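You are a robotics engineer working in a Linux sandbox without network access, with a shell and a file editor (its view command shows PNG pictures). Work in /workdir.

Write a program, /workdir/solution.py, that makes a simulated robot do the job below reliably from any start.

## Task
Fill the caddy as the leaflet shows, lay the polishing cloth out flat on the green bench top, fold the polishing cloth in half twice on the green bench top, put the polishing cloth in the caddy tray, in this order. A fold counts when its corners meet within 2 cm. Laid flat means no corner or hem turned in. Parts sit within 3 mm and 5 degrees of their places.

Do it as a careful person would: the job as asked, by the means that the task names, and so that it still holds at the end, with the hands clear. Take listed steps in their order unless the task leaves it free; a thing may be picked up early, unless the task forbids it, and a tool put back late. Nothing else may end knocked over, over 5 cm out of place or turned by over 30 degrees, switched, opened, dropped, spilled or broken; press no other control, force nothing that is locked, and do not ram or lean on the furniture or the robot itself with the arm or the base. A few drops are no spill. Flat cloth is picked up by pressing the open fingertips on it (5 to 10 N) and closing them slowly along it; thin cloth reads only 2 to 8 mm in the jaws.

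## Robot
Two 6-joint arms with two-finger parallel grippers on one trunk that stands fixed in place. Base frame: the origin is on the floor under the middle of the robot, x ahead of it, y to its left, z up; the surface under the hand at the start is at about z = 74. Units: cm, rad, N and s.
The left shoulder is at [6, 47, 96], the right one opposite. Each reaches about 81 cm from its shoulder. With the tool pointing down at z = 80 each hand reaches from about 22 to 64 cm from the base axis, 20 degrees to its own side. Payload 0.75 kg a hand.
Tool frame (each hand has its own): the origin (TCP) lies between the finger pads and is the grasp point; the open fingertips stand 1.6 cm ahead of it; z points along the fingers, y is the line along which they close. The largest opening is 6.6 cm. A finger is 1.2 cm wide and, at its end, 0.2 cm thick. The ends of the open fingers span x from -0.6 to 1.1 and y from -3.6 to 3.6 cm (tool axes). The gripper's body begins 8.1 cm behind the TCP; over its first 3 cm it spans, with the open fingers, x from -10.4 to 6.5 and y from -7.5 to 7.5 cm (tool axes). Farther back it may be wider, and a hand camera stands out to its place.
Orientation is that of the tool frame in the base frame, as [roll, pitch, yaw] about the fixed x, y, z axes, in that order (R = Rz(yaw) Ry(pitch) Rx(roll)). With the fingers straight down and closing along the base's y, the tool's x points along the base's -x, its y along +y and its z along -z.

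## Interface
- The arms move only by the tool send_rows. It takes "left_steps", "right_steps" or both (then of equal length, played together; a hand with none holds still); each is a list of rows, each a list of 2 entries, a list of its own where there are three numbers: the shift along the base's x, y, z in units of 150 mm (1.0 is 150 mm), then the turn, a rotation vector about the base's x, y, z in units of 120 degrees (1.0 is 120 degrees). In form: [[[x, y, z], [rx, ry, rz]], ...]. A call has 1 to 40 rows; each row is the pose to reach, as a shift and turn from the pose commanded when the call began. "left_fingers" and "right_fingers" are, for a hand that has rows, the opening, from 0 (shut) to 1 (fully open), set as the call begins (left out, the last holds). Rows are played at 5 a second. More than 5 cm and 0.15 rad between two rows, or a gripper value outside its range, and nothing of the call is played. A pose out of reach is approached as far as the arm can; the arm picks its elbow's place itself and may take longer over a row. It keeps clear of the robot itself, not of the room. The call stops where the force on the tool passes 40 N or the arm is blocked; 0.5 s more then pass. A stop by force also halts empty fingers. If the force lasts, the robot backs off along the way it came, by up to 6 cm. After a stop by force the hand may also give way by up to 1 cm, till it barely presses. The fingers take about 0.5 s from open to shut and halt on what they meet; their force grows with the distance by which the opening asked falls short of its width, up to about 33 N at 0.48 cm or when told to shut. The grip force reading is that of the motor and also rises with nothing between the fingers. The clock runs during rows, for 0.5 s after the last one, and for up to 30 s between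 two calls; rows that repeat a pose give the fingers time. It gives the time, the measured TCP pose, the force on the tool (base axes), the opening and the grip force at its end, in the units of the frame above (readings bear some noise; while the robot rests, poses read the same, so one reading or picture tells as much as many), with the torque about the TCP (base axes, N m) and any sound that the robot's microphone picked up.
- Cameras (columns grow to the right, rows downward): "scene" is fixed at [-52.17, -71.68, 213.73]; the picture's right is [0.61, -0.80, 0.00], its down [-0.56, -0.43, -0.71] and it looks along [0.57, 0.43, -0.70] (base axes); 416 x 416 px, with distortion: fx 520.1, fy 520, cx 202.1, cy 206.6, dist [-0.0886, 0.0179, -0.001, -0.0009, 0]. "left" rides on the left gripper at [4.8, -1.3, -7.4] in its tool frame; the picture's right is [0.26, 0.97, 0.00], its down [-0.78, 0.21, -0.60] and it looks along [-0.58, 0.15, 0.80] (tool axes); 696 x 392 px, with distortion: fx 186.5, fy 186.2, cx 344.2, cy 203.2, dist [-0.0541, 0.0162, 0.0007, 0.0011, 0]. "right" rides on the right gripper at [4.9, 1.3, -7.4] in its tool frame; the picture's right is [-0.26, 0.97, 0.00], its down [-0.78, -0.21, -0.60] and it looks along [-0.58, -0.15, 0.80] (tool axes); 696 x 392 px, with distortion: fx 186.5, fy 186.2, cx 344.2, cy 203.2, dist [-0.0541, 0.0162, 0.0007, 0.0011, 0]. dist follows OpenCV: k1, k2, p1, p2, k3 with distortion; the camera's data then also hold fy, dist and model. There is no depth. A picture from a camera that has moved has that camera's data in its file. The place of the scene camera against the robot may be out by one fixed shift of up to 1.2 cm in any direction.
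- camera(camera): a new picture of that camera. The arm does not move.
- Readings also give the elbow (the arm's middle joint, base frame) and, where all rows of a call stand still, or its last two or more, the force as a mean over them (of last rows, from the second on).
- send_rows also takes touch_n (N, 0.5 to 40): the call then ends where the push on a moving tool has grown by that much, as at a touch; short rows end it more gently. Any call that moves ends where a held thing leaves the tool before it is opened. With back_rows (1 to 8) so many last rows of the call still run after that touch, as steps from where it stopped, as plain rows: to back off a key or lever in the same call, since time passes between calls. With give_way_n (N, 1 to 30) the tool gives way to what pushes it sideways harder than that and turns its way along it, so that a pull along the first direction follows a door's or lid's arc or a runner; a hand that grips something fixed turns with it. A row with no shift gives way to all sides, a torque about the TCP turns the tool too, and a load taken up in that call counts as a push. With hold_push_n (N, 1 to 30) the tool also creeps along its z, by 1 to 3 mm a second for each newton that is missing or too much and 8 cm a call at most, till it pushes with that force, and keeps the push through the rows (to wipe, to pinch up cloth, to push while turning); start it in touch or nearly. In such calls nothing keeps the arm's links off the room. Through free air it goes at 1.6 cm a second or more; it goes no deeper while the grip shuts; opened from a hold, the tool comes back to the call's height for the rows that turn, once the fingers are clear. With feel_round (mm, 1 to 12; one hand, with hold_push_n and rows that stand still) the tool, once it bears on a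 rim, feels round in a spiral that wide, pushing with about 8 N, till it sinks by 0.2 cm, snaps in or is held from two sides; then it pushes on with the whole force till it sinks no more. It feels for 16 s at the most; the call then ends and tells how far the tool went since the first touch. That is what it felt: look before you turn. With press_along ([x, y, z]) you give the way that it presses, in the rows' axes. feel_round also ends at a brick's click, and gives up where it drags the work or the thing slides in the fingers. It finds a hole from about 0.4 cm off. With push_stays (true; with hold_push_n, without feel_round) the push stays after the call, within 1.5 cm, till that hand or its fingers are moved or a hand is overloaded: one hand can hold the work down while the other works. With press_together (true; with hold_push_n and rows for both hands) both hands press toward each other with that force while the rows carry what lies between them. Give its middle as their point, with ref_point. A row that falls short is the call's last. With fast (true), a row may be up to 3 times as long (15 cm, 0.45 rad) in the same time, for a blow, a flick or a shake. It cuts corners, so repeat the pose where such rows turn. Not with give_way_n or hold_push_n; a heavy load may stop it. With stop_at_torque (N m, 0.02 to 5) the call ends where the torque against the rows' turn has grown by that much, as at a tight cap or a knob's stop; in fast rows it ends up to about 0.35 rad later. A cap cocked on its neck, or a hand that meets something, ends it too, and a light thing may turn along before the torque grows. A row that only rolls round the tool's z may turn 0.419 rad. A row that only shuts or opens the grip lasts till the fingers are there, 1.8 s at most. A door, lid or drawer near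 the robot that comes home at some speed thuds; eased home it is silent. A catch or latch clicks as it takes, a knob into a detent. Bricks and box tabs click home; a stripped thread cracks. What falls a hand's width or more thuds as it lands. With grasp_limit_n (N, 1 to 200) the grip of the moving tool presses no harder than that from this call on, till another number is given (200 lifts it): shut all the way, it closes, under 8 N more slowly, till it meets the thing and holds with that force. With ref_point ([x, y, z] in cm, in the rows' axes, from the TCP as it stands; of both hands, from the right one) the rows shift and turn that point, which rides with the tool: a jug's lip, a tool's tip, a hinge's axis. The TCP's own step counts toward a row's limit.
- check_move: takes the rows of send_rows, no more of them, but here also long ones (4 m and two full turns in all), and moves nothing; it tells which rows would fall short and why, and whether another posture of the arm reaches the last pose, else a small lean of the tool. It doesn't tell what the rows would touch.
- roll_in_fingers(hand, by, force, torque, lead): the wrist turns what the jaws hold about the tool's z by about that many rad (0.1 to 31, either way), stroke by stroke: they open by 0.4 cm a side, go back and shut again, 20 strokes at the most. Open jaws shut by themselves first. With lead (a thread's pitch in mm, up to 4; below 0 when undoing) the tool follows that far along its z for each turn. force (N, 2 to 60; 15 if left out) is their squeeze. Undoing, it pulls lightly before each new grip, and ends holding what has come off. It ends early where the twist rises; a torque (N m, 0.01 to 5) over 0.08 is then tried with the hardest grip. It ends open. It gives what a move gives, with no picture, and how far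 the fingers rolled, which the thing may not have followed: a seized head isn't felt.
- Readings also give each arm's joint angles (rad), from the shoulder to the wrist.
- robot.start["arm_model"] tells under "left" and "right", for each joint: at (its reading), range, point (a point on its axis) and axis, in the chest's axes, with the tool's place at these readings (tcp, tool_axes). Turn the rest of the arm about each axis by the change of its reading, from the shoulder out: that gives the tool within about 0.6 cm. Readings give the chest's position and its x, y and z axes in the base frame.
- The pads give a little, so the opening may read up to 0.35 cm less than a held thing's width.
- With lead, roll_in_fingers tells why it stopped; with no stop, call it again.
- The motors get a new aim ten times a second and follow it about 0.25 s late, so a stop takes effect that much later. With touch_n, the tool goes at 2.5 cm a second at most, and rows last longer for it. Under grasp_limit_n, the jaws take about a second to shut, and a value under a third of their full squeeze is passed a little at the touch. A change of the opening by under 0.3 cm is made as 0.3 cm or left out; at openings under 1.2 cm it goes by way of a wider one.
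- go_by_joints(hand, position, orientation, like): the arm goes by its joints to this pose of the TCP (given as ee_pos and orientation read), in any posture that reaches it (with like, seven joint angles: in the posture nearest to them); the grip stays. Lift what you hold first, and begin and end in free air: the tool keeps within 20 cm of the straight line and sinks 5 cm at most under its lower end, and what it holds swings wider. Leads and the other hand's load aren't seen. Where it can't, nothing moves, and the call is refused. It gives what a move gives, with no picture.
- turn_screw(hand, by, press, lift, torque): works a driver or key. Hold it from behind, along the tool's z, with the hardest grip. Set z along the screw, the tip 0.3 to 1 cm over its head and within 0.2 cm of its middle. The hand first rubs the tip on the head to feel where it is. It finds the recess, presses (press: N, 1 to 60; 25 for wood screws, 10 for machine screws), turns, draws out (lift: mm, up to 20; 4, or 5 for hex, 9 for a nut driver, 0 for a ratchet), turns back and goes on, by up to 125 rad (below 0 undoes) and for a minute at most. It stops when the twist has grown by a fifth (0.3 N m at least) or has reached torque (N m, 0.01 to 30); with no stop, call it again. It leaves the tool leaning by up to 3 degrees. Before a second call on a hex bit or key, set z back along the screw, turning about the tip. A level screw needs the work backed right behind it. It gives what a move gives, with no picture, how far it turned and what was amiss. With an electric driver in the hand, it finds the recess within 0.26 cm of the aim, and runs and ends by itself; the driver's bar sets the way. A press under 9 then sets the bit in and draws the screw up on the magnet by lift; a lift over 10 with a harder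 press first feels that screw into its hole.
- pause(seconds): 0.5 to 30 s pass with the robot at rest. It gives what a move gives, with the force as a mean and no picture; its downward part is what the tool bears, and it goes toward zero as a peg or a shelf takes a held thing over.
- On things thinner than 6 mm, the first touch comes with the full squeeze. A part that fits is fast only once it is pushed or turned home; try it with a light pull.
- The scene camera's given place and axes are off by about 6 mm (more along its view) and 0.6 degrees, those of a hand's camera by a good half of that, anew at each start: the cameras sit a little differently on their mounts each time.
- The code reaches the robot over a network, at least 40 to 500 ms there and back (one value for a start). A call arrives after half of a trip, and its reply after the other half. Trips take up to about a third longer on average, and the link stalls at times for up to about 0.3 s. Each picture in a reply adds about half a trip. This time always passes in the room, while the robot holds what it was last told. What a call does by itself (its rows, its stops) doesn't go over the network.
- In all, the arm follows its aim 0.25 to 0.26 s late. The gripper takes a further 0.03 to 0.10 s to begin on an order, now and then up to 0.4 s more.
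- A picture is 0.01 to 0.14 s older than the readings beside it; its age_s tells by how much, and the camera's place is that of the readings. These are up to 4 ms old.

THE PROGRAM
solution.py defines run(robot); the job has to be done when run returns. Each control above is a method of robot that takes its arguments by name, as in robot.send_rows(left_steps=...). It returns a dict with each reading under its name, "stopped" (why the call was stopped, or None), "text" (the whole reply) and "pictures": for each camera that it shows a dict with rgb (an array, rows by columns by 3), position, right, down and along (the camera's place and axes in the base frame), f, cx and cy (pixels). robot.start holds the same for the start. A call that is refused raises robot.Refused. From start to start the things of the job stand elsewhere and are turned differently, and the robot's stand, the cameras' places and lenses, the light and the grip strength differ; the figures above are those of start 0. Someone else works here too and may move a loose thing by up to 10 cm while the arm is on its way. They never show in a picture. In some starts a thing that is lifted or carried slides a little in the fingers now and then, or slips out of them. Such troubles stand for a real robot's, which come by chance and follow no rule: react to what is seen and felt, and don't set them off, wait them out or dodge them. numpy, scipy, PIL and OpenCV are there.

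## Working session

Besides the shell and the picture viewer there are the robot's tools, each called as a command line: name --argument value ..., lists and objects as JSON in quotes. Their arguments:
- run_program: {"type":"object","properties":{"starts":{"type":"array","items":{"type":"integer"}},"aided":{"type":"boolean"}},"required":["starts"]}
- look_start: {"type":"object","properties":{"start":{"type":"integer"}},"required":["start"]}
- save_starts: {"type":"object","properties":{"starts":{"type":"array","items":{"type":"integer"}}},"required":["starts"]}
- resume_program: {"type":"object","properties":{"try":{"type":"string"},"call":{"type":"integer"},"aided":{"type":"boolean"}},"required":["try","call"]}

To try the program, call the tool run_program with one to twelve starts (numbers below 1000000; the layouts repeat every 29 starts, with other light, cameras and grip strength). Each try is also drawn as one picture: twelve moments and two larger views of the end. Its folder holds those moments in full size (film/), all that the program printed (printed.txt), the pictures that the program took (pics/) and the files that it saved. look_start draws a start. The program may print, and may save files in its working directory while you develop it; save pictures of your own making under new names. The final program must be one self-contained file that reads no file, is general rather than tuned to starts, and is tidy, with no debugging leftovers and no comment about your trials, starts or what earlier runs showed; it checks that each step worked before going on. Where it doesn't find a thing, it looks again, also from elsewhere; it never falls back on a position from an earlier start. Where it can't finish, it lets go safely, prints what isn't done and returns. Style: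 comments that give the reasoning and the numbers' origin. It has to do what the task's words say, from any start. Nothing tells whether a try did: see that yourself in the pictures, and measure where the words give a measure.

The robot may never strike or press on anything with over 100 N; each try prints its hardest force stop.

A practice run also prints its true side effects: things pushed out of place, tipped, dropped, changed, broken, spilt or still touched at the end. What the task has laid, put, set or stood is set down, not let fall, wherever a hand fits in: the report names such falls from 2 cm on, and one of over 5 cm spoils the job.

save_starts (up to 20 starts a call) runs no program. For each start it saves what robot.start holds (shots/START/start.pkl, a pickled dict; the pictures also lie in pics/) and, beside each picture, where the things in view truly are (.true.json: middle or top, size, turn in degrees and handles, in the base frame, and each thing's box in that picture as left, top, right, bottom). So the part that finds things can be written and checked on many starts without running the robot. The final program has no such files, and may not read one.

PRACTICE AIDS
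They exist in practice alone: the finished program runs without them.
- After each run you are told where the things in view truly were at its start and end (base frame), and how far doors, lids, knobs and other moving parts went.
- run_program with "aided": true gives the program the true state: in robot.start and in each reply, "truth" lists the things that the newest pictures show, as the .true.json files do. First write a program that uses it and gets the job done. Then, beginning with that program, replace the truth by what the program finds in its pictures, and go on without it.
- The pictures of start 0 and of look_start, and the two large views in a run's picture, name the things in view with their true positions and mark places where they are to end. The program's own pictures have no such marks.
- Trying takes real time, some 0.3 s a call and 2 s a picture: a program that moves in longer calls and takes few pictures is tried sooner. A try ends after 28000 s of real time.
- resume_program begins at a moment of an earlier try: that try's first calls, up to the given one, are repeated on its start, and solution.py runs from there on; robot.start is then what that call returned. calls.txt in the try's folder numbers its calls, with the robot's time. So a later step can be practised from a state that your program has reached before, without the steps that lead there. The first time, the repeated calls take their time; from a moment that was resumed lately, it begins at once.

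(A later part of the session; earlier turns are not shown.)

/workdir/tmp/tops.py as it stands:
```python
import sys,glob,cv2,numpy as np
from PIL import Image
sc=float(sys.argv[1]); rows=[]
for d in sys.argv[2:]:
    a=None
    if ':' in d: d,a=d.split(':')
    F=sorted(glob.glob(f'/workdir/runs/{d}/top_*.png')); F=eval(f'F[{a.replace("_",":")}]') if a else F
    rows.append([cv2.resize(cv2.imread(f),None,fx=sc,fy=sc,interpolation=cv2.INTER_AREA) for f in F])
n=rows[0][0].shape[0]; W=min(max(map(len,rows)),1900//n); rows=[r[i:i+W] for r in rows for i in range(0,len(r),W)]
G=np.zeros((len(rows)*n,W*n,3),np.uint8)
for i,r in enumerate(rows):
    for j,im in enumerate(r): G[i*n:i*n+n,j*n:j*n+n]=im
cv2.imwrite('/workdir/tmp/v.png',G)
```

run_program --starts '[456,457,458,459,460,461,462,463,464,465,466,467]' --aided true

```text
start 456: the program ran to its end; ended at 456 s after 180 calls; force stops 0; side effects: none; picture: runs/024_start456/film.png
truly, at the start (base frame, cm): lemon oil bottle middle [55.1, 31.9, 78.0], turned -173.0 degrees; paste wax jar middle [27.4, 35.6, 75.9], turned -86.0 degrees; nut lubricant stick middle [55.8, 37.8, 79.2], turned -79.0 degrees; lacquer gloss bottle middle [41.0, 50.7, 75.6], turned 4.0 degrees; string cleaner bottle middle [60.5, 28.7, 75.2], turned 179.0 degrees; polishing cloth middle [47.1, -34.0, 75.9], its own corners [[42.7, -25.7, 74.1], [36.4, -33.1, 75.1], [55.4, -38.6, 74.1], [54.9, -26.2, 74.1]], 25% lying open; green bench top top [64.8, -1.5, 74.0], turned 90.0 degrees; caddy tray top [40.3, 19.0, 74.6], turned -90.0 degrees; care caddy middle [44.3, 19.0, 75.6], turned -90.0 degrees
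truly, at the end (base frame, cm): lemon oil bottle middle [55.1, 31.9, 78.0], turned -173.0 degrees; paste wax jar middle [27.4, 35.6, 75.9], turned -86.0 degrees; nut lubricant stick middle [55.8, 37.8, 79.2], turned -79.0 degrees; lacquer gloss bottle middle [41.0, 50.7, 75.6], turned 4.0 degrees; polishing cloth middle [44.4, -13.1, 74.6], its own corners [[52.3, 2.2, 74.6], [55.1, -21.0, 75.2], [27.7, -27.0, 74.1], [37.6, 2.6, 74.4]], 70% lying open; green bench top top [64.8, -1.5, 74.0], turned 90.0 degrees; caddy tray top [40.3, 19.0, 74.6], turned -90.0 degrees; brown work board middle [48.0, 37.9, 74.6], turned -87.0 degrees

start 457: the program ran to its end; ended at 421 s after 180 calls; force stops 0; side effects: none; picture: runs/024_start457/film.png
truly, at the start (base frame, cm): lemon oil bottle middle [60.3, 35.5, 79.9], turned 16.0 degrees; paste wax jar middle [47.5, 47.4, 75.9], turned -178.0 degrees; nut lubricant stick middle [55.7, 41.8, 79.2], turned -170.0 degrees; lacquer gloss bottle middle [40.3, 44.4, 79.5], turned -89.0 degrees; string cleaner bottle middle [37.6, 33.9, 79.7], turned -75.0 degrees; polishing cloth middle [53.5, -37.5, 75.8], its own corners [[43.1, -31.9, 74.2], [43.7, -41.4, 74.3], [61.6, -39.1, 74.3], [58.1, -27.5, 74.1]], 25% lying open; green bench top top [64.8, -1.5, 74.0], turned 90.0 degrees; caddy tray top [40.3, 19.0, 74.6], turned -90.0 degrees; care caddy middle [44.3, 19.0, 75.6], turned -90.0 degrees; brown work board middle [44.9, 37.7, 74.6], turned -88.0 degrees; caddy leaflet middle [78.1, 7.5, 87.3], turned -103.0 degrees
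truly, at the end (base frame, cm): lemon oil bottle middle [60.3, 35.5, 79.9], turned 16.0 degrees; paste wax jar middle [47.5, 47.4, 75.9], turned -178.0 degrees; nut lubricant stick middle [55.7, 41.8, 79.2], turned -170.0 degrees; lacquer gloss bottle middle [40.3, 44.4, 79.5], turned -89.0 degrees; string cleaner bottle middle [37.6, 33.9, 79.7], turned -75.0 degrees; polishing cloth middle [41.8, -12.6, 74.5], its own corners [[25.9, -27.9, 74.1], [31.3, 3.0, 74.1], [51.7, 3.1, 74.8], [54.4, -21.6, 74.2]], 82% lying open; green bench top top [64.8, -1.5, 74.0], turned 90.0 degrees; caddy tray top [40.3, 19.0, 74.6], turned -90.0 degrees; brown work board middle [44.9, 37.7, 74.6], turned -88.0 degrees

start 458: the program ran to its end; ended at 371 s after 143 calls; force stops 0; side effects: none; picture: runs/024_start458/film.png
truly, at the start (base frame, cm): lemon oil bottle middle [41.3, 39.2, 79.9], turned 93.0 degrees; paste wax jar middle [26.1, 48.2, 75.9], turned 35.0 degrees; nut lubricant stick middle [36.6, 42.0, 79.2], turned -139.0 degrees; lacquer gloss bottle middle [51.1, 43.4, 80.7], turned -18.0 degrees; string cleaner bottle middle [32.9, 32.3, 77.7], turned 171.0 degrees; polishing cloth middle [48.3, -35.7, 76.0], its own corners [[44.1, -29.9, 74.1], [39.3, -38.0, 74.9], [55.8, -38.9, 74.1], [53.7, -25.7, 74.1]], 22% lying open; green bench top top [64.8, -1.5, 74.0], turned 90.0 degrees; caddy tray top [40.3, 19.0, 74.6], turned -90.0 degrees; care caddy middle [44.3, 19.0, 75.6], turned -90.0 degrees; brown work board middle [45.3, 38.5, 74.6], turned -90.0 degrees
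truly, at the end (base frame, cm): lemon oil bottle middle [41.3, 39.2, 79.9], turned 93.0 degrees; paste wax jar middle [26.1, 48.2, 75.9], turned 35.0 degrees; nut lubricant stick middle [36.6, 42.0, 79.2], turned -139.0 degrees; lacquer gloss bottle middle [51.1, 43.4, 80.7], turned -18.0 degrees; string cleaner bottle middle [32.9, 32.3, 77.7], turned 171.0 degrees; polishing cloth middle [43.4, -12.9, 74.5], its own corners [[51.1, 1.8, 75.0], [54.3, -23.9, 74.1], [26.8, -26.5, 74.3], [37.4, 1.9, 74.1]], 73% lying open; green bench top top [64.8, -1.5, 74.0], turned 90.0 degrees; caddy tray top [40.3, 19.0, 74.6], turned -90.0 degrees; brown work board middle [45.3, 38.5, 74.6], turned -90.0 degrees

start 459: the program ran to its end; ended at 366 s after 151 calls; force stops 0; side effects: none; picture: runs/024_start459/film.png
truly, at the start (base frame, cm): lemon oil bottle middle [50.6, 33.5, 77.4], turned 7.0 degrees; paste wax jar middle [35.8, 33.9, 78.2], turned 89.0 degrees; nut lubricant stick middle [57.2, 34.8, 79.2], turned -25.0 degrees; lacquer gloss bottle middle [38.0, 45.3, 79.5], turned 73.0 degrees; string cleaner bottle middle [51.4, 42.8, 79.7], turned -150.0 degrees; polishing cloth middle [51.1, -32.6, 75.9], its own corners [[47.8, -25.2, 74.1], [41.0, -32.0, 75.6], [59.1, -37.8, 74.1], [60.1, -25.7, 74.1]], 25% lying open; green bench top top [64.8, -1.5, 74.0], turned 90.0 degrees; caddy tray top [40.3, 19.0, 74.6], turned -90.0 degrees; care caddy middle [44.3, 19.0, 75.6], turned -90.0 degrees; brown work board middle [45.3, 38.5, 74.6], turned -90.0 degrees
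truly, at the end (base frame, cm): lemon oil bottle middle [50.6, 33.5, 77.4], turned 7.0 degrees; paste wax jar middle [35.8, 33.9, 78.2], turned 89.0 degrees; nut lubricant stick middle [57.2, 34.8, 79.2], turned -25.0 degrees; lacquer gloss bottle middle [38.0, 45.3, 79.5], turned 73.0 degrees; string cleaner bottle middle [51.4, 42.8, 79.7], turned -150.0 degrees; polishing cloth middle [39.1, -24.6, 75.2], its own corners [[32.5, -31.8, 74.4], [38.0, -15.0, 74.6], [29.9, -29.2, 74.1], [53.9, -25.4, 77.9]], 40% lying open; green bench top top [64.8, -1.5, 74.0], turned 90.0 degrees; caddy tray top [40.3, 19.0, 74.6], turned -90.0 degrees; brown work board middle [45.3, 38.5, 74.6], turned -90.0 degrees

start 460: the program ran to its end; ended at 396 s after 166 calls; force stops 0; side effects: none; picture: runs/024_start460/film.png
truly, at the start (base frame, cm): lemon oil bottle middle [29.9, 42.6, 79.9], turned -148.0 degrees; paste wax jar middle [52.3, 31.9, 77.7], turned 103.0 degrees; nut lubricant stick middle [58.5, 47.8, 75.0], turned 0.0 degrees; lacquer gloss bottle middle [37.6, 51.6, 75.6], turned 179.0 degrees; string cleaner bottle middle [37.1, 34.7, 79.7], turned -45.0 degrees; polishing cloth middle [47.3, -30.8, 76.1], its own corners [[41.6, -25.3, 74.1], [38.5, -34.7, 75.1], [55.1, -31.9, 74.1], [51.9, -19.8, 74.1]], 23% lying open; green bench top top [64.8, -1.5, 74.0], turned 90.0 degrees; caddy tray top [40.3, 19.0, 74.6], turned -90.0 degrees; brown work board middle [45.3, 38.5, 74.6], turned -90.0 degrees; care caddy middle [44.3, 19.0, 75.6], turned -90.0 degrees
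truly, at the end (base frame, cm): lemon oil bottle middle [29.9, 42.6, 79.9], turned -148.0 degrees; paste wax jar middle [52.3, 31.9, 77.7], turned 103.0 degrees; nut lubricant stick middle [58.5, 47.8, 75.0], turned 0.0 degrees; lacquer gloss bottle middle [37.6, 51.6, 75.6], turned 179.0 degrees; string cleaner bottle middle [37.1, 34.7, 79.7], turned -45.0 degrees; polishing cloth middle [45.6, -12.9, 74.4], its own corners [[46.5, -1.2, 74.3], [53.4, -26.0, 74.3], [31.2, -27.8, 74.1], [36.2, 1.9, 74.1]], 76% lying open; green bench top top [64.8, -1.5, 74.0], turned 90.0 degrees; caddy tray top [40.3, 19.0, 74.6], turned -90.0 degrees; brown work board middle [45.3, 38.5, 74.6], turned -90.0 degrees

start 461: the program ran to its end; ended at 505 s after 212 calls; force stops 0; side effects: none; picture: runs/024_start461/film.png
truly, at the start (base frame, cm): lemon oil bottle middle [46.6, 39.3, 79.9], turned -177.0 degrees; paste wax jar middle [32.0, 42.2, 78.2], turned -111.0 degrees; nut lubricant stick middle [66.6, 39.2, 75.0], turned -90.0 degrees; lacquer gloss bottle middle [57.1, 40.5, 80.7], turned -137.0 degrees; string cleaner bottle middle [46.3, 48.9, 75.2], turned 3.0 degrees; polishing cloth middle [43.9, -33.3, 76.2], its own corners [[40.2, -27.3, 74.1], [33.9, -33.5, 75.1], [51.1, -36.0, 74.1], [48.3, -25.1, 74.1]], 21% lying open; green bench top top [64.8, -1.5, 74.0], turned 90.0 degrees; caddy tray top [40.3, 19.0, 74.6], turned -90.0 degrees; care caddy middle [44.3, 19.0, 75.6], turned -90.0 degrees; brown work board middle [45.3, 38.5, 74.6], turned -90.0 degrees; caddy leaflet middle [80.1, 15.4, 87.3], turned -94.0 degrees
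truly, at the end (base frame, cm): lemon oil bottle middle [46.6, 39.3, 79.9], turned -177.0 degrees; paste wax jar middle [32.0, 42.2, 78.2], turned -111.0 degrees; nut lubricant stick middle [66.6, 39.2, 75.0], turned -90.0 degrees; lacquer gloss bottle middle [57.1, 40.5, 80.7], turned -137.0 degrees; string cleaner bottle middle [46.3, 48.9, 75.2], turned 3.0 degrees; polishing cloth middle [39.3, 17.9, 75.3], its own corners [[46.5, 26.6, 74.7], [46.5, 26.3, 74.9], [46.8, 25.9, 75.7], [49.6, 10.7, 76.0]], 30% lying open; green bench top top [64.8, -1.5, 74.0], turned 90.0 degrees; caddy tray top [40.3, 19.0, 74.6], turned -90.0 degrees; care caddy middle [44.3, 19.0, 75.6], turned -90.0 degrees; folded red t-shirt middle [46.2, -64.4, 76.9], turned -89.0 degrees; folded red t-shirt middle [47.9, -63.9, 74.9], turned -91.0 degrees; brown work board middle [45.3, 38.5, 74.6], turned -90.0 degrees

start 462: the program ran to its end; ended at 401 s after 173 calls; force stops 0; side effects: none; picture: runs/024_start462/film.png
truly, at the start (base frame, cm): lemon oil bottle middle [55.1, 36.2, 79.9], turned -86.0 degrees; paste wax jar middle [45.2, 44.5, 75.9], turned -2.0 degrees; nut lubricant stick middle [64.9, 32.3, 77.4], turned 40.0 degrees; lacquer gloss bottle middle [38.6, 46.1, 75.6], turned 179.0 degrees; string cleaner bottle middle [55.4, 28.7, 79.7], turned 165.0 degrees; polishing cloth middle [52.5, -41.5, 76.0], its own corners [[45.1, -36.5, 74.8], [42.2, -43.5, 75.4], [62.9, -42.0, 74.1], [56.6, -31.0, 74.1]], 23% lying open; green bench top top [64.8, -6.5, 74.0], turned 90.0 degrees; caddy tray top [40.3, 14.0, 74.6], turned -90.0 degrees; care caddy middle [44.3, 14.0, 75.6], turned -90.0 degrees; brown work board middle [45.3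, 33.5, 74.6], turned -90.0 degrees
truly, at the end (base frame, cm): lemon oil bottle middle [55.1, 36.2, 79.9], turned -86.0 degrees; paste wax jar middle [45.2, 44.5, 75.9], turned -2.0 degrees; nut lubricant stick middle [64.9, 32.3, 77.4], turned 40.0 degrees; lacquer gloss bottle middle [38.6, 46.1, 75.6], turned 179.0 degrees; string cleaner bottle middle [55.4, 28.7, 79.7], turned 165.0 degrees; polishing cloth middle [38.5, -14.4, 74.4], its own corners [[25.1, 0.1, 74.1], [44.0, -1.4, 74.1], [56.6, -27.3, 74.1], [28.0, -28.2, 74.1]], 86% lying open; green bench top top [64.8, -6.5, 74.0], turned 90.0 degrees; caddy tray top [40.3, 14.0, 74.6], turned -90.0 degrees; brown work board middle [45.3, 33.5, 74.6], turned -90.0 degrees

start 463: the program ran to its end; ended at 349 s after 127 calls; force stops 0; side effects: none; picture: runs/024_start463/film.png
truly, at the start (base frame, cm): lemon oil bottle middle [61.1, 41.0, 79.9], turned -24.0 degrees; paste wax jar middle [31.7, 40.9, 78.2], turned 73.0 degrees; nut lubricant stick middle [56.0, 34.0, 79.2], turned 22.0 degrees; lacquer gloss bottle middle [39.4, 41.4, 80.7], turned 76.0 degrees; string cleaner bottle middle [48.0, 48.4, 75.2], turned -179.0 degrees; polishing cloth middle [53.0, -34.0, 75.7], its own corners [[45.8, -31.4, 74.1], [44.7, -39.9, 74.6], [62.9, -34.3, 74.1], [53.3, -21.1, 74.1]], 28% lying open; green bench top top [64.8, -1.5, 74.0], turned 90.0 degrees; caddy tray top [40.3, 19.0, 74.6], turned -90.0 degrees; care caddy middle [44.3, 19.0, 75.6], turned -90.0 degrees; brown work board middle [45.2, 38.3, 74.6], turned -91.0 degrees
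truly, at the end (base frame, cm): lemon oil bottle middle [61.1, 41.0, 79.9], turned -24.0 degrees; paste wax jar middle [31.7, 40.9, 78.2], turned 73.0 degrees; nut lubricant stick middle [56.0, 34.0, 79.2], turned 22.0 degrees; lacquer gloss bottle middle [39.4, 41.4, 80.7], turned 76.0 degrees; string cleaner bottle middle [48.0, 48.4, 75.2], turned -179.0 degrees; polishing cloth middle [42.4, -11.3, 74.5], its own corners [[56.0, -22.2, 74.8], [51.6, 2.7, 74.9], [32.1, 6.4, 74.3], [26.2, -24.4, 75.3]], 76% lying open; green bench top top [64.8, -1.5, 74.0], turned 90.0 degrees; caddy tray top [40.3, 19.0, 74.6], turned -90.0 degrees; brown work board middle [45.2, 38.3, 74.6], turned -91.0 degrees

start 464: the program ran to its end; ended at 364 s after 135 calls; force stops 0; side effects: none; picture: runs/024_start464/film.png
truly, at the start (base frame, cm): lemon oil bottle middle [49.4, 45.2, 78.7], turned -179.0 degrees; paste wax jar middle [52.0, 36.8, 78.2], turned -92.0 degrees; nut lubricant stick middle [57.6, 35.3, 79.2], turned -158.0 degrees; lacquer gloss bottle middle [59.7, 42.1, 80.7], turned -89.0 degrees; string cleaner bottle middle [32.9, 48.2, 75.2], turned 2.0 degrees; polishing cloth middle [46.2, -36.1, 75.9], its own corners [[39.7, -31.5, 74.1], [37.3, -40.2, 75.9], [53.5, -36.1, 74.1], [47.8, -24.8, 74.1]], 24% lying open; green bench top top [64.8, -1.5, 74.0], turned 90.0 degrees; caddy tray top [40.3, 19.0, 74.6], turned -90.0 degrees; care caddy middle [44.3, 19.0, 75.6], turned -90.0 degrees; brown work board middle [45.3, 38.5, 74.6], turned -90.0 degrees
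truly, at the end (base frame, cm): lemon oil bottle middle [49.4, 45.2, 78.7], turned -179.0 degrees; paste wax jar middle [52.0, 36.8, 78.2], turned -92.0 degrees; nut lubricant stick middle [57.6, 35.3, 79.2], turned -158.0 degrees; lacquer gloss bottle middle [59.7, 42.1, 80.7], turned -89.0 degrees; string cleaner bottle middle [32.9, 48.2, 75.2], turned 2.0 degrees; polishing cloth middle [45.2, -8.0, 74.4], its own corners [[37.5, 6.3, 78.4], [27.4, -17.1, 74.2], [54.0, -26.4, 74.6], [45.9, 1.0, 74.2]], 73% lying open; green bench top top [64.8, -1.5, 74.0], turned 90.0 degrees; caddy tray top [40.3, 19.0, 74.6], turned -90.0 degrees; brown work board middle [45.3, 38.5, 74.6], turned -90.0 degrees

start 465: the program ran to its end; ended at 356 s after 150 calls; force stops 0; side effects: none; picture: runs/024_start465/film.png
truly, at the start (base frame, cm): lemon oil bottle middle [51.5, 51.6, 79.9], turned 171.0 degrees; paste wax jar middle [28.1, 44.5, 78.2], turned -110.0 degrees; nut lubricant stick middle [45.2, 51.8, 79.2], turned 58.0 degrees; lacquer gloss bottle middle [35.5, 45.7, 80.7], turned -36.0 degrees; string cleaner bottle middle [61.0, 50.3, 78.5], turned 148.0 degrees; polishing cloth middle [52.0, -25.7, 76.0], its own corners [[46.1, -22.5, 74.1], [44.2, -31.5, 74.6], [60.4, -23.8, 74.1], [50.5, -14.5, 74.4]], 24% lying open; green bench top top [64.8, 8.5, 74.0], turned 90.0 degrees; caddy tray top [40.3, 29.0, 74.6], turned -90.0 degrees; brown work board middle [43.7, 47.4, 74.6], turned -88.0 degrees; care caddy middle [44.3, 29.0, 75.6], turned -90.0 degrees
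truly, at the end (base frame, cm): lemon oil bottle middle [51.5, 51.6, 79.9], turned 171.0 degrees; paste wax jar middle [28.1, 44.5, 78.2], turned -110.0 degrees; nut lubricant stick middle [45.2, 51.8, 79.2], turned 58.0 degrees; lacquer gloss bottle middle [35.5, 45.7, 80.7], turned -36.0 degrees; string cleaner bottle middle [61.0, 50.3, 78.5], turned 148.0 degrees; polishing cloth middle [43.2, -9.8, 74.5], its own corners [[32.7, 4.4, 74.1], [30.1, -20.2, 74.1], [56.6, -17.4, 74.1], [54.7, 4.5, 74.1]], 80% lying open; green bench top top [64.8, 8.5, 74.0], turned 90.0 degrees; caddy tray top [40.3, 29.0, 74.6], turned -90.0 degrees; brown work board middle [43.7, 47.4, 74.6], turned -88.0 degrees; care caddy middle [44.3, 29.0, 75.6], turned -90.0 degrees

start 466: the program ran to its end; ended at 374 s after 158 calls; force stops 0; side effects: none; picture: runs/024_start466/film.png
truly, at the start (base frame, cm): lemon oil bottle middle [52.3, 42.7, 79.9], turned -121.0 degrees; paste wax jar middle [31.7, 42.3, 78.2], turned -119.0 degrees; nut lubricant stick middle [61.7, 42.2, 78.0], turned 82.0 degrees; lacquer gloss bottle middle [56.8, 35.3, 80.7], turned -30.0 degrees; string cleaner bottle middle [46.1, 39.6, 79.7], turned 16.0 degrees; polishing cloth middle [46.0, -33.5, 76.1], its own corners [[41.5, -28.0, 74.1], [36.7, -35.5, 75.7], [53.8, -36.6, 74.1], [52.7, -22.2, 74.1]], 23% lying open; green bench top top [64.8, -1.5, 74.0], turned 90.0 degrees; caddy tray top [40.3, 19.0, 74.6], turned -90.0 degrees; brown work board middle [44.2, 38.5, 74.6], turned -90.0 degrees; care caddy middle [44.3, 19.0, 75.6], turned -90.0 degrees
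truly, at the end (base frame, cm): lemon oil bottle middle [52.3, 42.7, 79.9], turned -121.0 degrees; paste wax jar middle [31.7, 42.3, 78.2], turned -119.0 degrees; nut lubricant stick middle [61.7, 42.2, 78.0], turned 82.0 degrees; lacquer gloss bottle middle [56.8, 35.3, 80.7], turned -30.0 degrees; string cleaner bottle middle [46.1, 39.6, 79.7], turned 16.0 degrees; polishing cloth middle [46.3, -15.4, 75.0], its own corners [[53.7, -22.1, 76.4], [27.8, -22.7, 74.1], [57.1, -21.2, 74.1], [51.1, 2.3, 74.1]], 40% lying open; green bench top top [64.8, -1.5, 74.0], turned 90.0 degrees; caddy tray top [40.3, 19.0, 74.6], turned -90.0 degrees; brown work board middle [44.2, 38.5, 74.6], turned -90.0 degrees

start 467: the program ran to its end; ended at 403 s after 162 calls; force stops 0; side effects: none; picture: runs/024_start467/film.png
truly, at the start (base frame, cm): lemon oil bottle middle [52.8, 34.0, 79.9], turned 15.0 degrees; paste wax jar middle [27.8, 47.7, 75.9], turned 2.0 degrees; nut lubricant stick middle [45.3, 44.1, 78.0], turned 90.0 degrees; lacquer gloss bottle middle [38.8, 42.2, 80.7], turned 62.0 degrees; string cleaner bottle middle [61.7, 28.8, 75.2], turned 2.0 degrees; polishing cloth middle [50.5, -34.6, 75.9], its own corners [[43.2, -30.9, 74.1], [43.2, -40.6, 74.8], [60.1, -34.5, 74.1], [49.8, -22.3, 74.1]], 25% lying open; green bench top top [64.8, -1.5, 74.0], turned 90.0 degrees; caddy tray top [40.3, 19.0, 74.6], turned -90.0 degrees; care caddy middle [44.3, 19.0, 75.6], turned -90.0 degrees; brown work board middle [46.8, 38.0, 74.6], turned -89.0 degrees; caddy leaflet middle [76.8, 11.1, 87.3], turned -85.0 degrees
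truly, at the end (base frame, cm): lemon oil bottle middle [52.8, 34.0, 79.9], turned 15.0 degrees; paste wax jar middle [27.8, 47.7, 75.9], turned 2.0 degrees; nut lubricant stick middle [45.3, 44.1, 78.0], turned 90.0 degrees; lacquer gloss bottle middle [38.8, 42.2, 80.7], turned 62.0 degrees; string cleaner bottle middle [61.7, 28.8, 75.2], turned 2.0 degrees; polishing cloth middle [45.5, -7.9, 74.6], its own corners [[54.3, -24.1, 74.2], [30.8, -20.8, 74.8], [36.8, 7.6, 76.4], [49.4, 2.6, 76.0]], 67% lying open; green bench top top [64.8, -1.5, 74.0], turned 90.0 degrees; caddy tray top [40.3, 19.0, 74.6], turned -90.0 degrees; brown work board middle [46.8, 38.0, 74.6], turned -89.0 degrees
```

```bash
cd /workdir; python3 tmp/tops.py 0.72 024_start45{6,7,8,9} 024_start46{0,1}; cp tmp/v.png tmp/v1.png; python3 tmp/tops.py 0.72 024_start46{2,3,4,5,6,7}; grep -H "TROUBLE\|Error" runs/024*/log.txt | cut -c10-200
```

```text
start460/log.txt:TROUBLE the right hand can't reach the cloth at [ 25. -27.]
start465/log.txt:TROUBLE the right hand can't reach the cloth at [ 31. -27.]
start465/log.txt:TROUBLE the right hand can't reach the cloth at [ 32. -27.]
start466/log.txt:TROUBLE the right hand can't reach the cloth at [ 26. -26.]
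start466/log.txt:TROUBLE the right hand can't reach the cloth at [ 26. -26.]
```

View /workdir/tmp/v1.png

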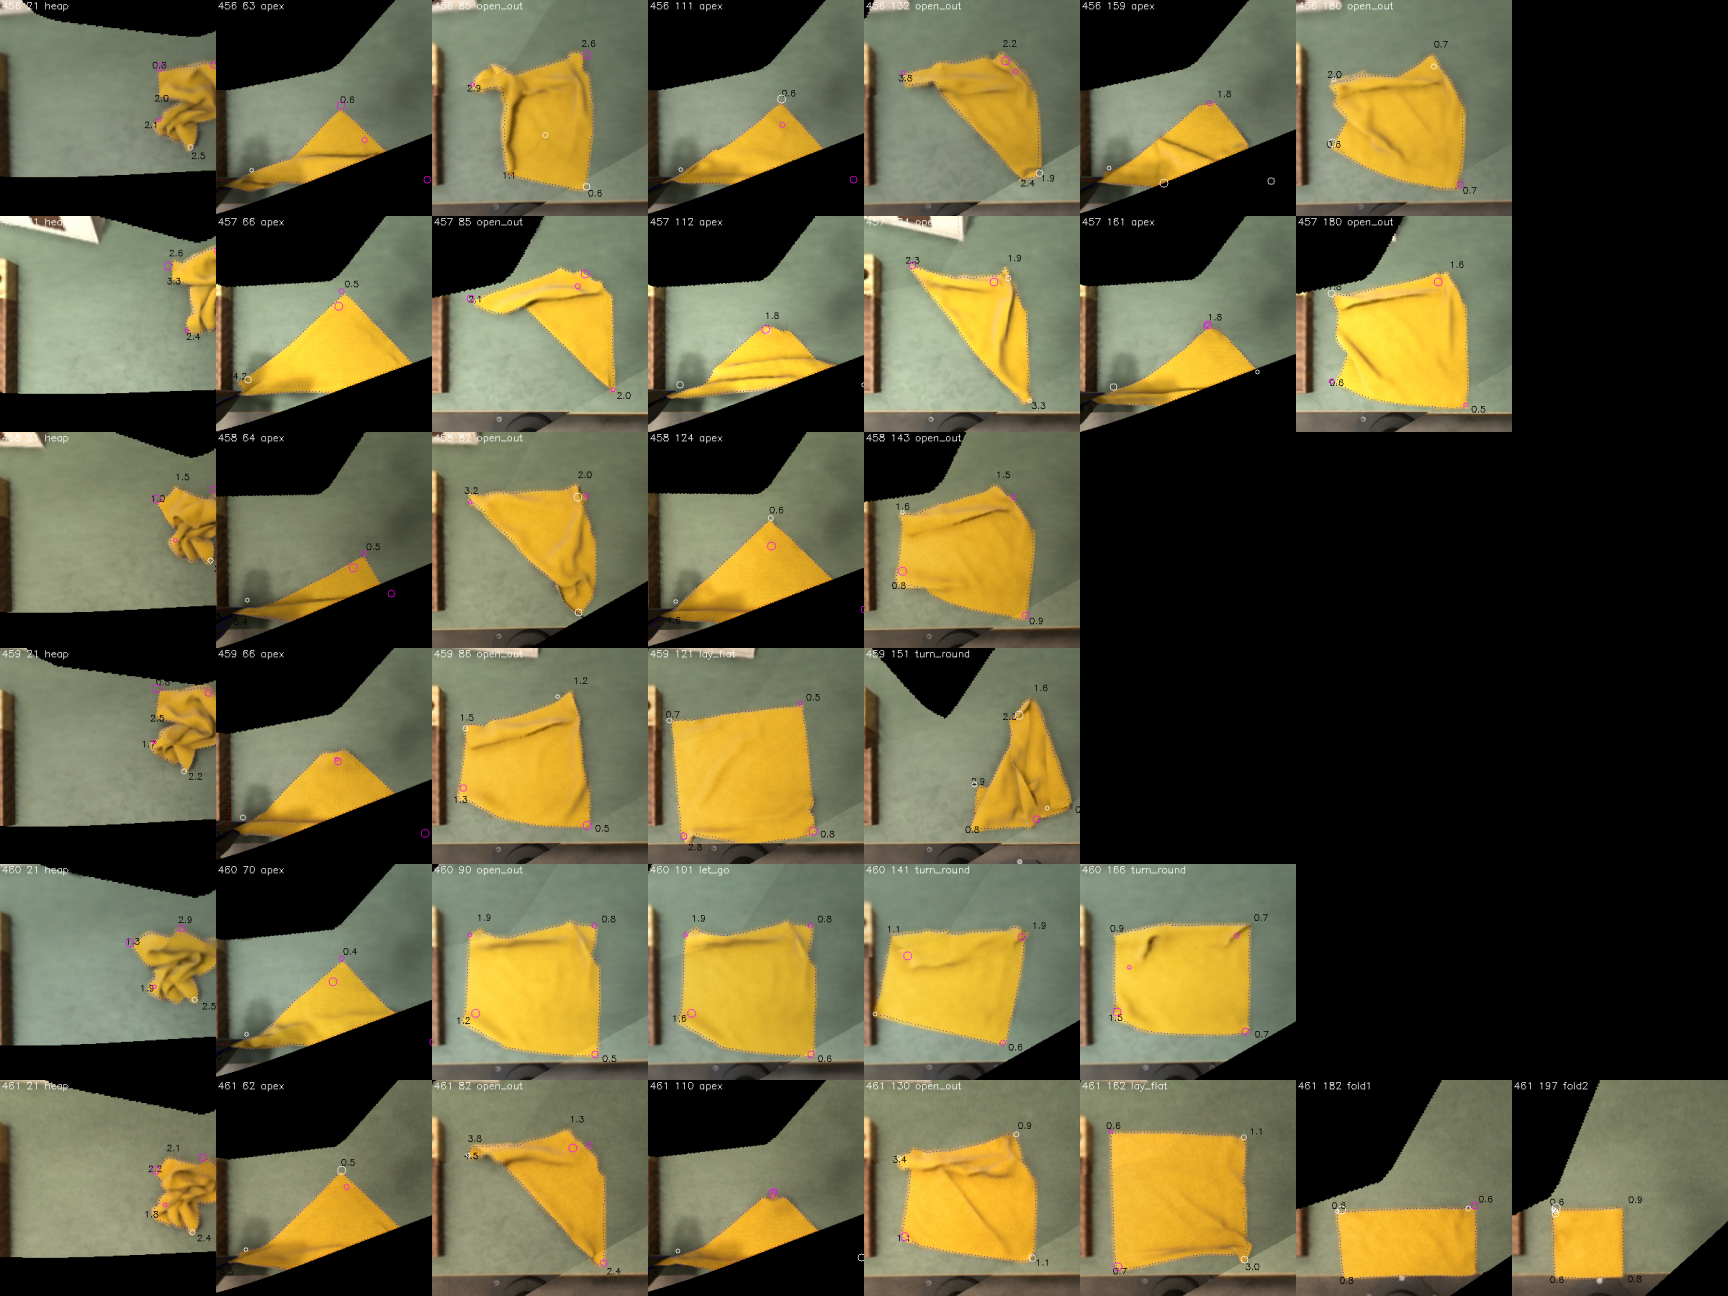

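View /workdir/tmp/v.png

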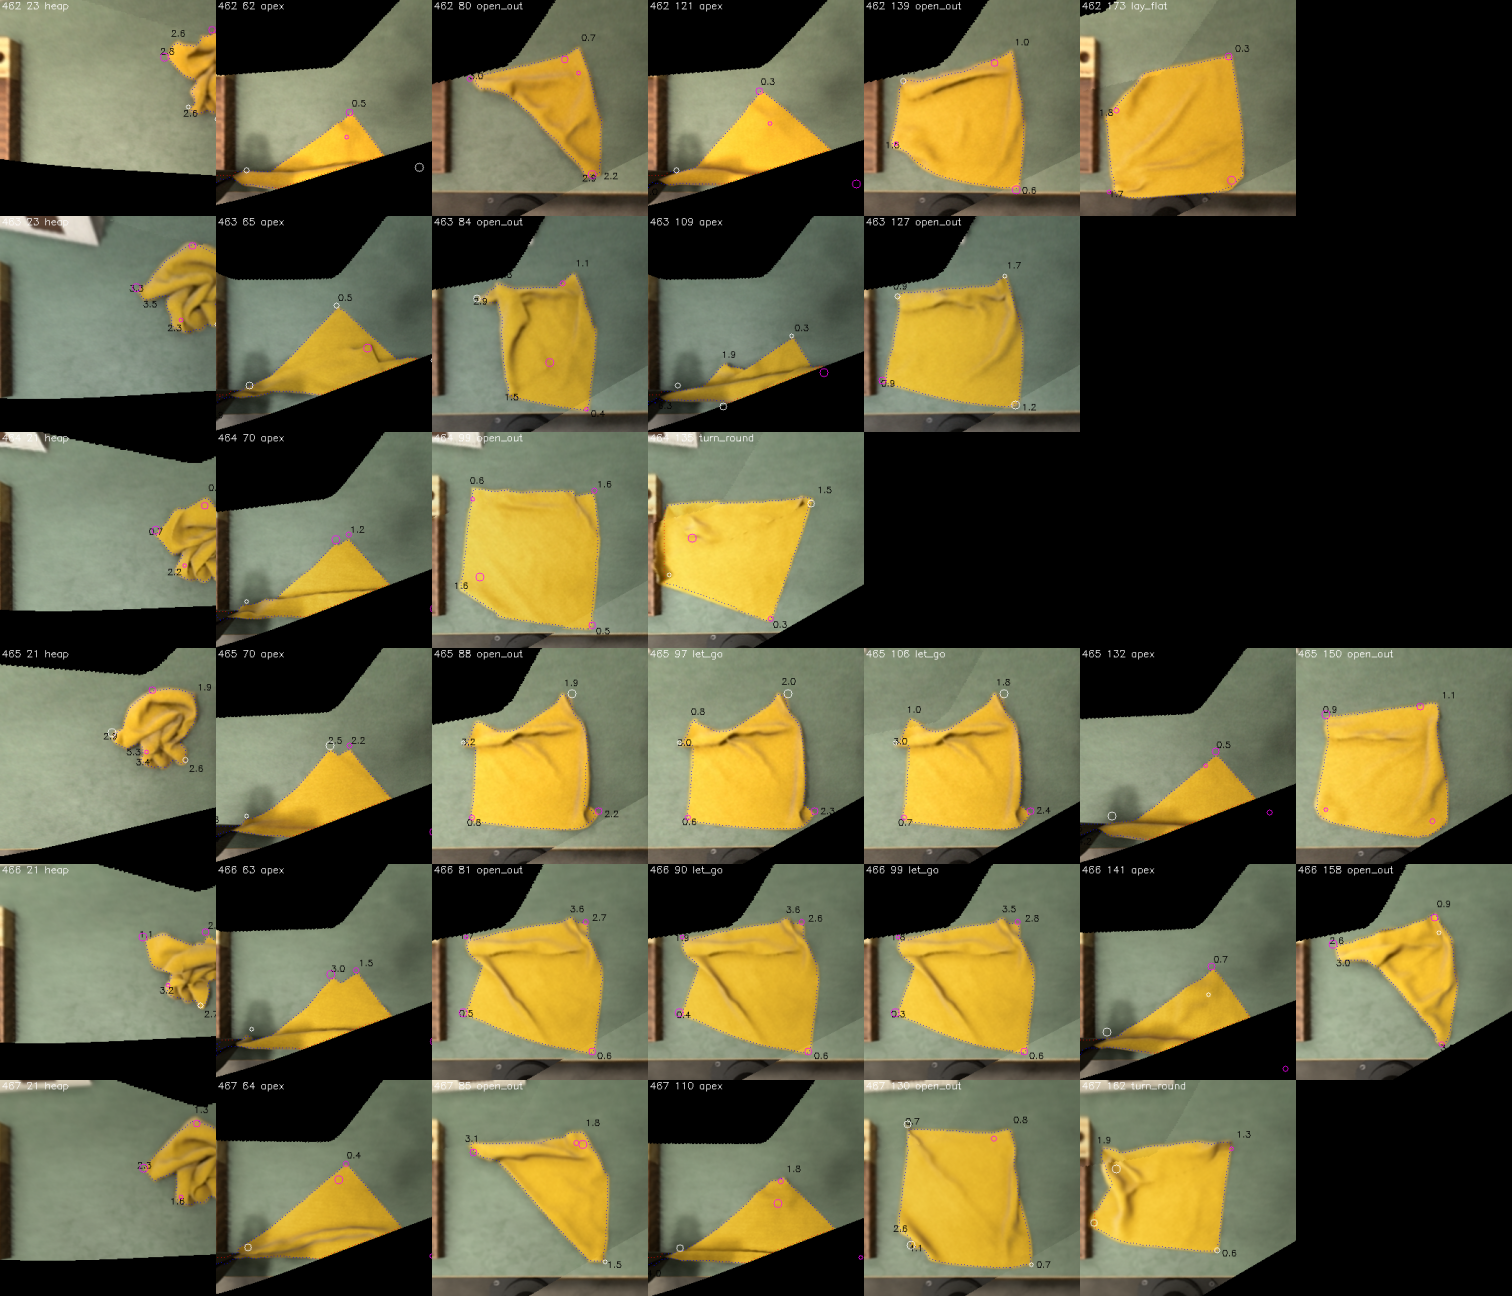

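```bash
cd /workdir; sed -n '/LOOK open_out 130/,$p' runs/024_start461/log.txt | cut -c1-230; sed -n '/LOOK open_out 86/,$p' runs/024_start459/log.txt | cut -c1-230
```

```text
LOOK open_out 130 310.2 3 0.74 [20.29, 31.68, 30.53, 27.97] 2.51 T[[52.1,2.9,0.8],[57.3,-24.3,1.4],[28.7,-27.9,1.1],[33.7,1.6,0.1]] open 0.74 top 77.5
  near [[1.1, 'c3 [-0.3, 0.5]', -59], [1.09, 'c2 [-0.4, 0.1]', 43]] 30.35
  hover left 132 [0.2, -0.2] 0.9200000166893005 yaw [-100.0, 0.0, 45.0] c3 [-0.1, 0.3]
   level [0.28]
   level [0.16]
  pressed [[[-0.2, -0.03, 0.04], 9.7]]
  shut [[[-0.31, -0.16, 0.03], 0.27, 4.3]]
  up [0.25] 329.0 T[[50.6,3.2,0.5],[57.3,-24.3,1.4],[28.6,-27.6,1.0],[34.1,1.7,0.1]] open 0.74 top 77.4
  hover right 140 [0.0, 0.0] 0.8700000047683716 yaw [-100.0, 0.0, -45.0] c2 [-0.3, -0.2]
   level [-0.21]
   level [-0.21]
  pressed [[[0.13, 0.08, 0.14], 8.9]]
  shut [[[0.17, 0.29, 0.12], 0.27, 4.9]]
  up [0.25] 347.3 T[[50.1,3.2,1.0],[57.0,-26.4,0.7],[29.8,-28.1,1.6],[34.1,1.0,0.1]] open 0.71 top 77.1
  hang 353.0 [-90.0, -90.0] 25.5 T[[64.5,3.7,3.1],[65.5,-25.7,3.8],[62.5,-27.4,27.7],[64.5,-0.7,25.7]] open 0.11 top 104.6
  laid T[[58.7,3.6,0.1],[56.7,-27.0,0.7],[32.1,-27.7,5.7],[31.5,2.0,3.0]] open 0.8 top 81.1
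   level [-0.16, -0.26]
   level [-0.27, 0.01]
  undone [[[1.94, 0.92, 0.06], 4.37], [[0.39, -0.73, 0.08], 4.45]]
LOOK lay_flat 162 385.3 3 0.92 [31.7, 30.4, 26.72, 31.21] 1.18 T[[58.0,3.9,0.1],[56.8,-27.0,0.7],[28.4,-27.0,1.4],[26.7,2.2,0.1]] open 0.92 top 75.7
  sighted left 164 [0.0, 0.0] [0.4, 0.0] 0.01 [0.8700000047683716, 0.9399999976158142] [42.3, 2.04, 74.2] 0.0
  sighted right 166 [0.0, -0.2] [0.8, 0.2] -0.08 [0.8199999928474426, 0.949999988079071] [41.46, -25.85, 74.2] 0.0
   level [-0.08, 0.09]
   level [-0.08, -0.03]
  pressed [[[-0.17, 0.24, 0.04], 10.0], [[0.1, -0.06, 0.13], 10.2]]
  shut [[[-0.1, 0.06, 0.04], 0.69, 2.8], [[0.53, -0.02, 0.15], 0.42, 5.0]]
  up [0.23, 0.23] 411.3 T[[55.8,4.3,0.1],[55.3,-26.6,0.7],[29.7,-27.9,1.3],[28.5,2.7,0.1]] open 0.85 top 76.7
  hang 417.0 [0.0, 0.0] 27.97 T[[44.5,1.9,3.0],[46.7,-27.4,3.2],[44.9,-29.1,3.1],[43.3,0.7,3.6]] open 0.08 top 92.4
  laid T[[39.0,3.5,0.2],[41.4,-27.2,1.2],[41.7,-29.0,0.1],[39.7,2.3,0.6]] open 0.43 top 77.0
LOOK fold1 182 438.9 1 0.5 [15.49, 30.66, 15.67, 32.14] 0.61 T[[39.6,1.4,0.8],[40.3,-28.9,1.2],[40.9,-30.4,0.1],[39.9,0.4,1.0]] open 0.5 top 75.8
  hover right 184 [0.2, 0.2] 0.8899999856948853 yaw [0.0, 0.0, 0.0] c1 [-7.5, -1.5]
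  pressed [[[-0.04, -0.05, 0.11], 8.1]]
  shut [[[0.15, -0.01, 0.21], 0.59, 26.4]]
  up [0.25] 452.7 T[[39.7,1.1,0.8],[39.7,-29.8,1.4],[39.8,-31.1,0.5],[40.1,0.3,0.9]] open 0.5 top 77.7
  dip 0.15 0.0
  dip 0.12 0.0
  dip 0.1 0.0
  dip 0.07 0.0
  dip 0.05 0.0
  dip 0.02 0.0
  dip -0.0 0.0
  dip -0.03 0.0
  dip -0.05 0.0
  over [0.09, -0.05, 0.13] 0.25 T[[39.7,1.2,0.8],[39.1,0.5,1.2],[38.4,0.5,2.9],[40.1,0.4,0.8]] open 0.27 top 76.9
  dip -0.05 0.0
  dip -0.05 0.0
  dip -0.05 0.0
  open T[[39.9,1.5,0.5],[39.4,0.9,0.7],[39.0,0.9,1.7],[40.3,0.8,0.7]] open 0.27 top 75.8
LOOK fold2 197 466.1 1 0.26 [15.78, 15.84, 16.0, 16.34] 0.44 T[[40.0,1.5,0.4],[39.5,0.9,0.6],[39.1,0.9,1.7],[40.3,0.8,0.6]] open 0.26 top 75.8
  hover left 200 [0.4, 0.0] 0.9200000166893005 yaw [2.0, 0.0, -0.0] c2 [-6.7, 0.5]
  pressed [[[-0.08, 0.28, 0.03], 9.6]]
  shut [[[0.28, 0.03, 0.41], 0.36, 26.0]]
  up [0.32] 483.2 T[[39.4,2.0,0.5],[39.4,1.3,1.3],[39.2,0.7,3.5],[40.0,0.8,0.9]] open 0.26 top 77.5
  dip 0.25 0.0
  dip 0.25 0.0
  over tray 0.32 T[[46.3,13.3,17.6],[46.3,12.6,17.8],[47.5,10.9,18.5],[49.5,6.7,1.2]] open 0.13 top 94.8
  placed T[[46.9,26.6,0.7],[46.8,26.2,0.9],[47.2,26.0,2.0],[50.2,10.8,2.3]] open 0.3 top 80.3
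END 212 504.6 T[[46.9,26.6,0.7],[47.0,26.3,0.9],[47.3,25.9,1.7],[50.2,10.8,2.0]] open 0.3 top 80.2
LOOK open_out 86 218.3 3 0.71 [18.05, 31.99, 32.64, 26.75] 2.2 T[[58.8,-18.1,0.4],[51.4,3.3,2.3],[37.6,3.8,0.1],[28.9,-25.0,0.3]] open 0.71 top 76.7
  near [[1.28, 'c2 [-2.5, 1.1]', -53], [0.49, 'c3 [-0.3, -0.7]', 48]] 31.23
  hover left 88 [0.2, 0.8] 0.9399999976158142 yaw [33.0, 0.0, -0.0] c2 [-2.3, 1.9]
   level [-0.15]
   level [-0.21]
  pressed [[[0.05, -0.01, 0.22], 10.8]]
  shut [[[0.07, -0.05, 0.25], 0.55, 19.8]]
  up [0.23] 235.1 T[[58.8,-18.1,0.1],[49.9,5.0,1.9],[37.2,4.4,0.1],[28.3,-23.5,0.2]] open 0.71 top 76.9
  hover right 97 [-0.6, 1.6] 0.9300000071525574 yaw [-57.0, 0.0, 0.0] c3 [-0.3, -0.6]
   level [-0.47]
   level [-0.35]
   level [-0.35]
   level [-0.0]
  pressed [[[0.02, 0.12, 0.02], 8.6]]
  shut [[[0.04, 0.2, 0.01], 0.26, 10.2]]
  up [0.26] 255.9 T[[57.5,-18.2,0.1],[50.0,5.0,1.8],[36.8,3.9,0.1],[29.8,-22.8,0.8]] open 0.7 top 77.6
  hang 261.9 [45.0, -45.0] 24.01 T[[66.1,-25.4,5.0],[65.0,2.6,7.6],[65.0,-2.1,29.3],[64.5,-23.8,29.0]] open 0.2 top 105.5
  laid T[[57.9,-26.1,0.1],[53.3,3.3,0.3],[31.0,-0.2,3.3],[32.4,-25.2,4.4]] open 0.8 top 81.1
   level [-0.48, 0.13]
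   level [-0.36, 0.13]
   level [-0.26, 0.01]
  undone [[[0.24, 0.15, 0.25], 4.37], [[0.58, 0.67, 0.05], 4.29]]
LOOK lay_flat 121 295.1 3 0.92 [26.77, 30.77, 32.27, 31.02] 1.94 T[[57.2,-24.2,0.1],[53.2,6.1,0.7],[26.5,2.8,0.1],[27.6,-27.2,0.2]] open 0.93 top 76.5
  near [[2.83, 'c2 [-1.7, -1.2]', -5], [0.79, 'c3 [-0.6, -0.5]', 55]] 29.41
  hover left 123 [0.2, 0.4] 0.8899999856948853 yaw [-95.0, 0.0, -0.0] c2 [-1.5, -0.8]
   level [-0.27]
   level [-0.32]
   level [0.03]
  pressed [[[0.01, -0.07, 0.31], 9.3]]
  shut [[[-0.49, -0.26, 0.29], 0.08, 1.5]]
  up [0.05] 317.8 T[[57.2,-24.2,0.1],[53.3,6.1,0.7],[27.8,2.8,0.1],[27.1,-27.0,0.2]] open 0.93 top 76.5
  hover right 133 [-0.4, 0.4] 0.9200000166893005 yaw [-35.0, 0.0, 0.0] c3 [-0.5, -0.3]
   level [0.01]
   level [0.01]
  pressed [[[0.08, -0.11, -0.0], 8.2]]
  shut [[[0.04, -0.21, 0.01], 0.31, 4.0]]
  up [0.21] 337.7 T[[56.8,-24.7,0.1],[53.0,6.1,0.8],[27.8,2.3,0.1],[28.1,-25.2,0.5]] open 0.93 top 77.0
  hang 342.2 [-95.0, -35.0] 26.9 T[[23.1,-27.0,6.1],[37.4,-14.4,0.7],[22.7,-27.8,5.0],[23.6,-25.6,29.2]] open 0.27 top 106.0
  laid T[[32.9,-31.5,0.5],[38.4,-14.6,0.6],[30.5,-28.8,0.1],[53.6,-26.8,1.3]] open 0.39 top 78.3
LOOK turn_round 151 365.9 2 0.4 [19.39, 24.85, 29.42, 18.65] 4.39 T[[33.0,-31.4,0.4],[38.4,-14.6,0.6],[30.4,-28.9,0.1],[54.3,-24.9,3.9]] open 0.4 top 78.0
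```

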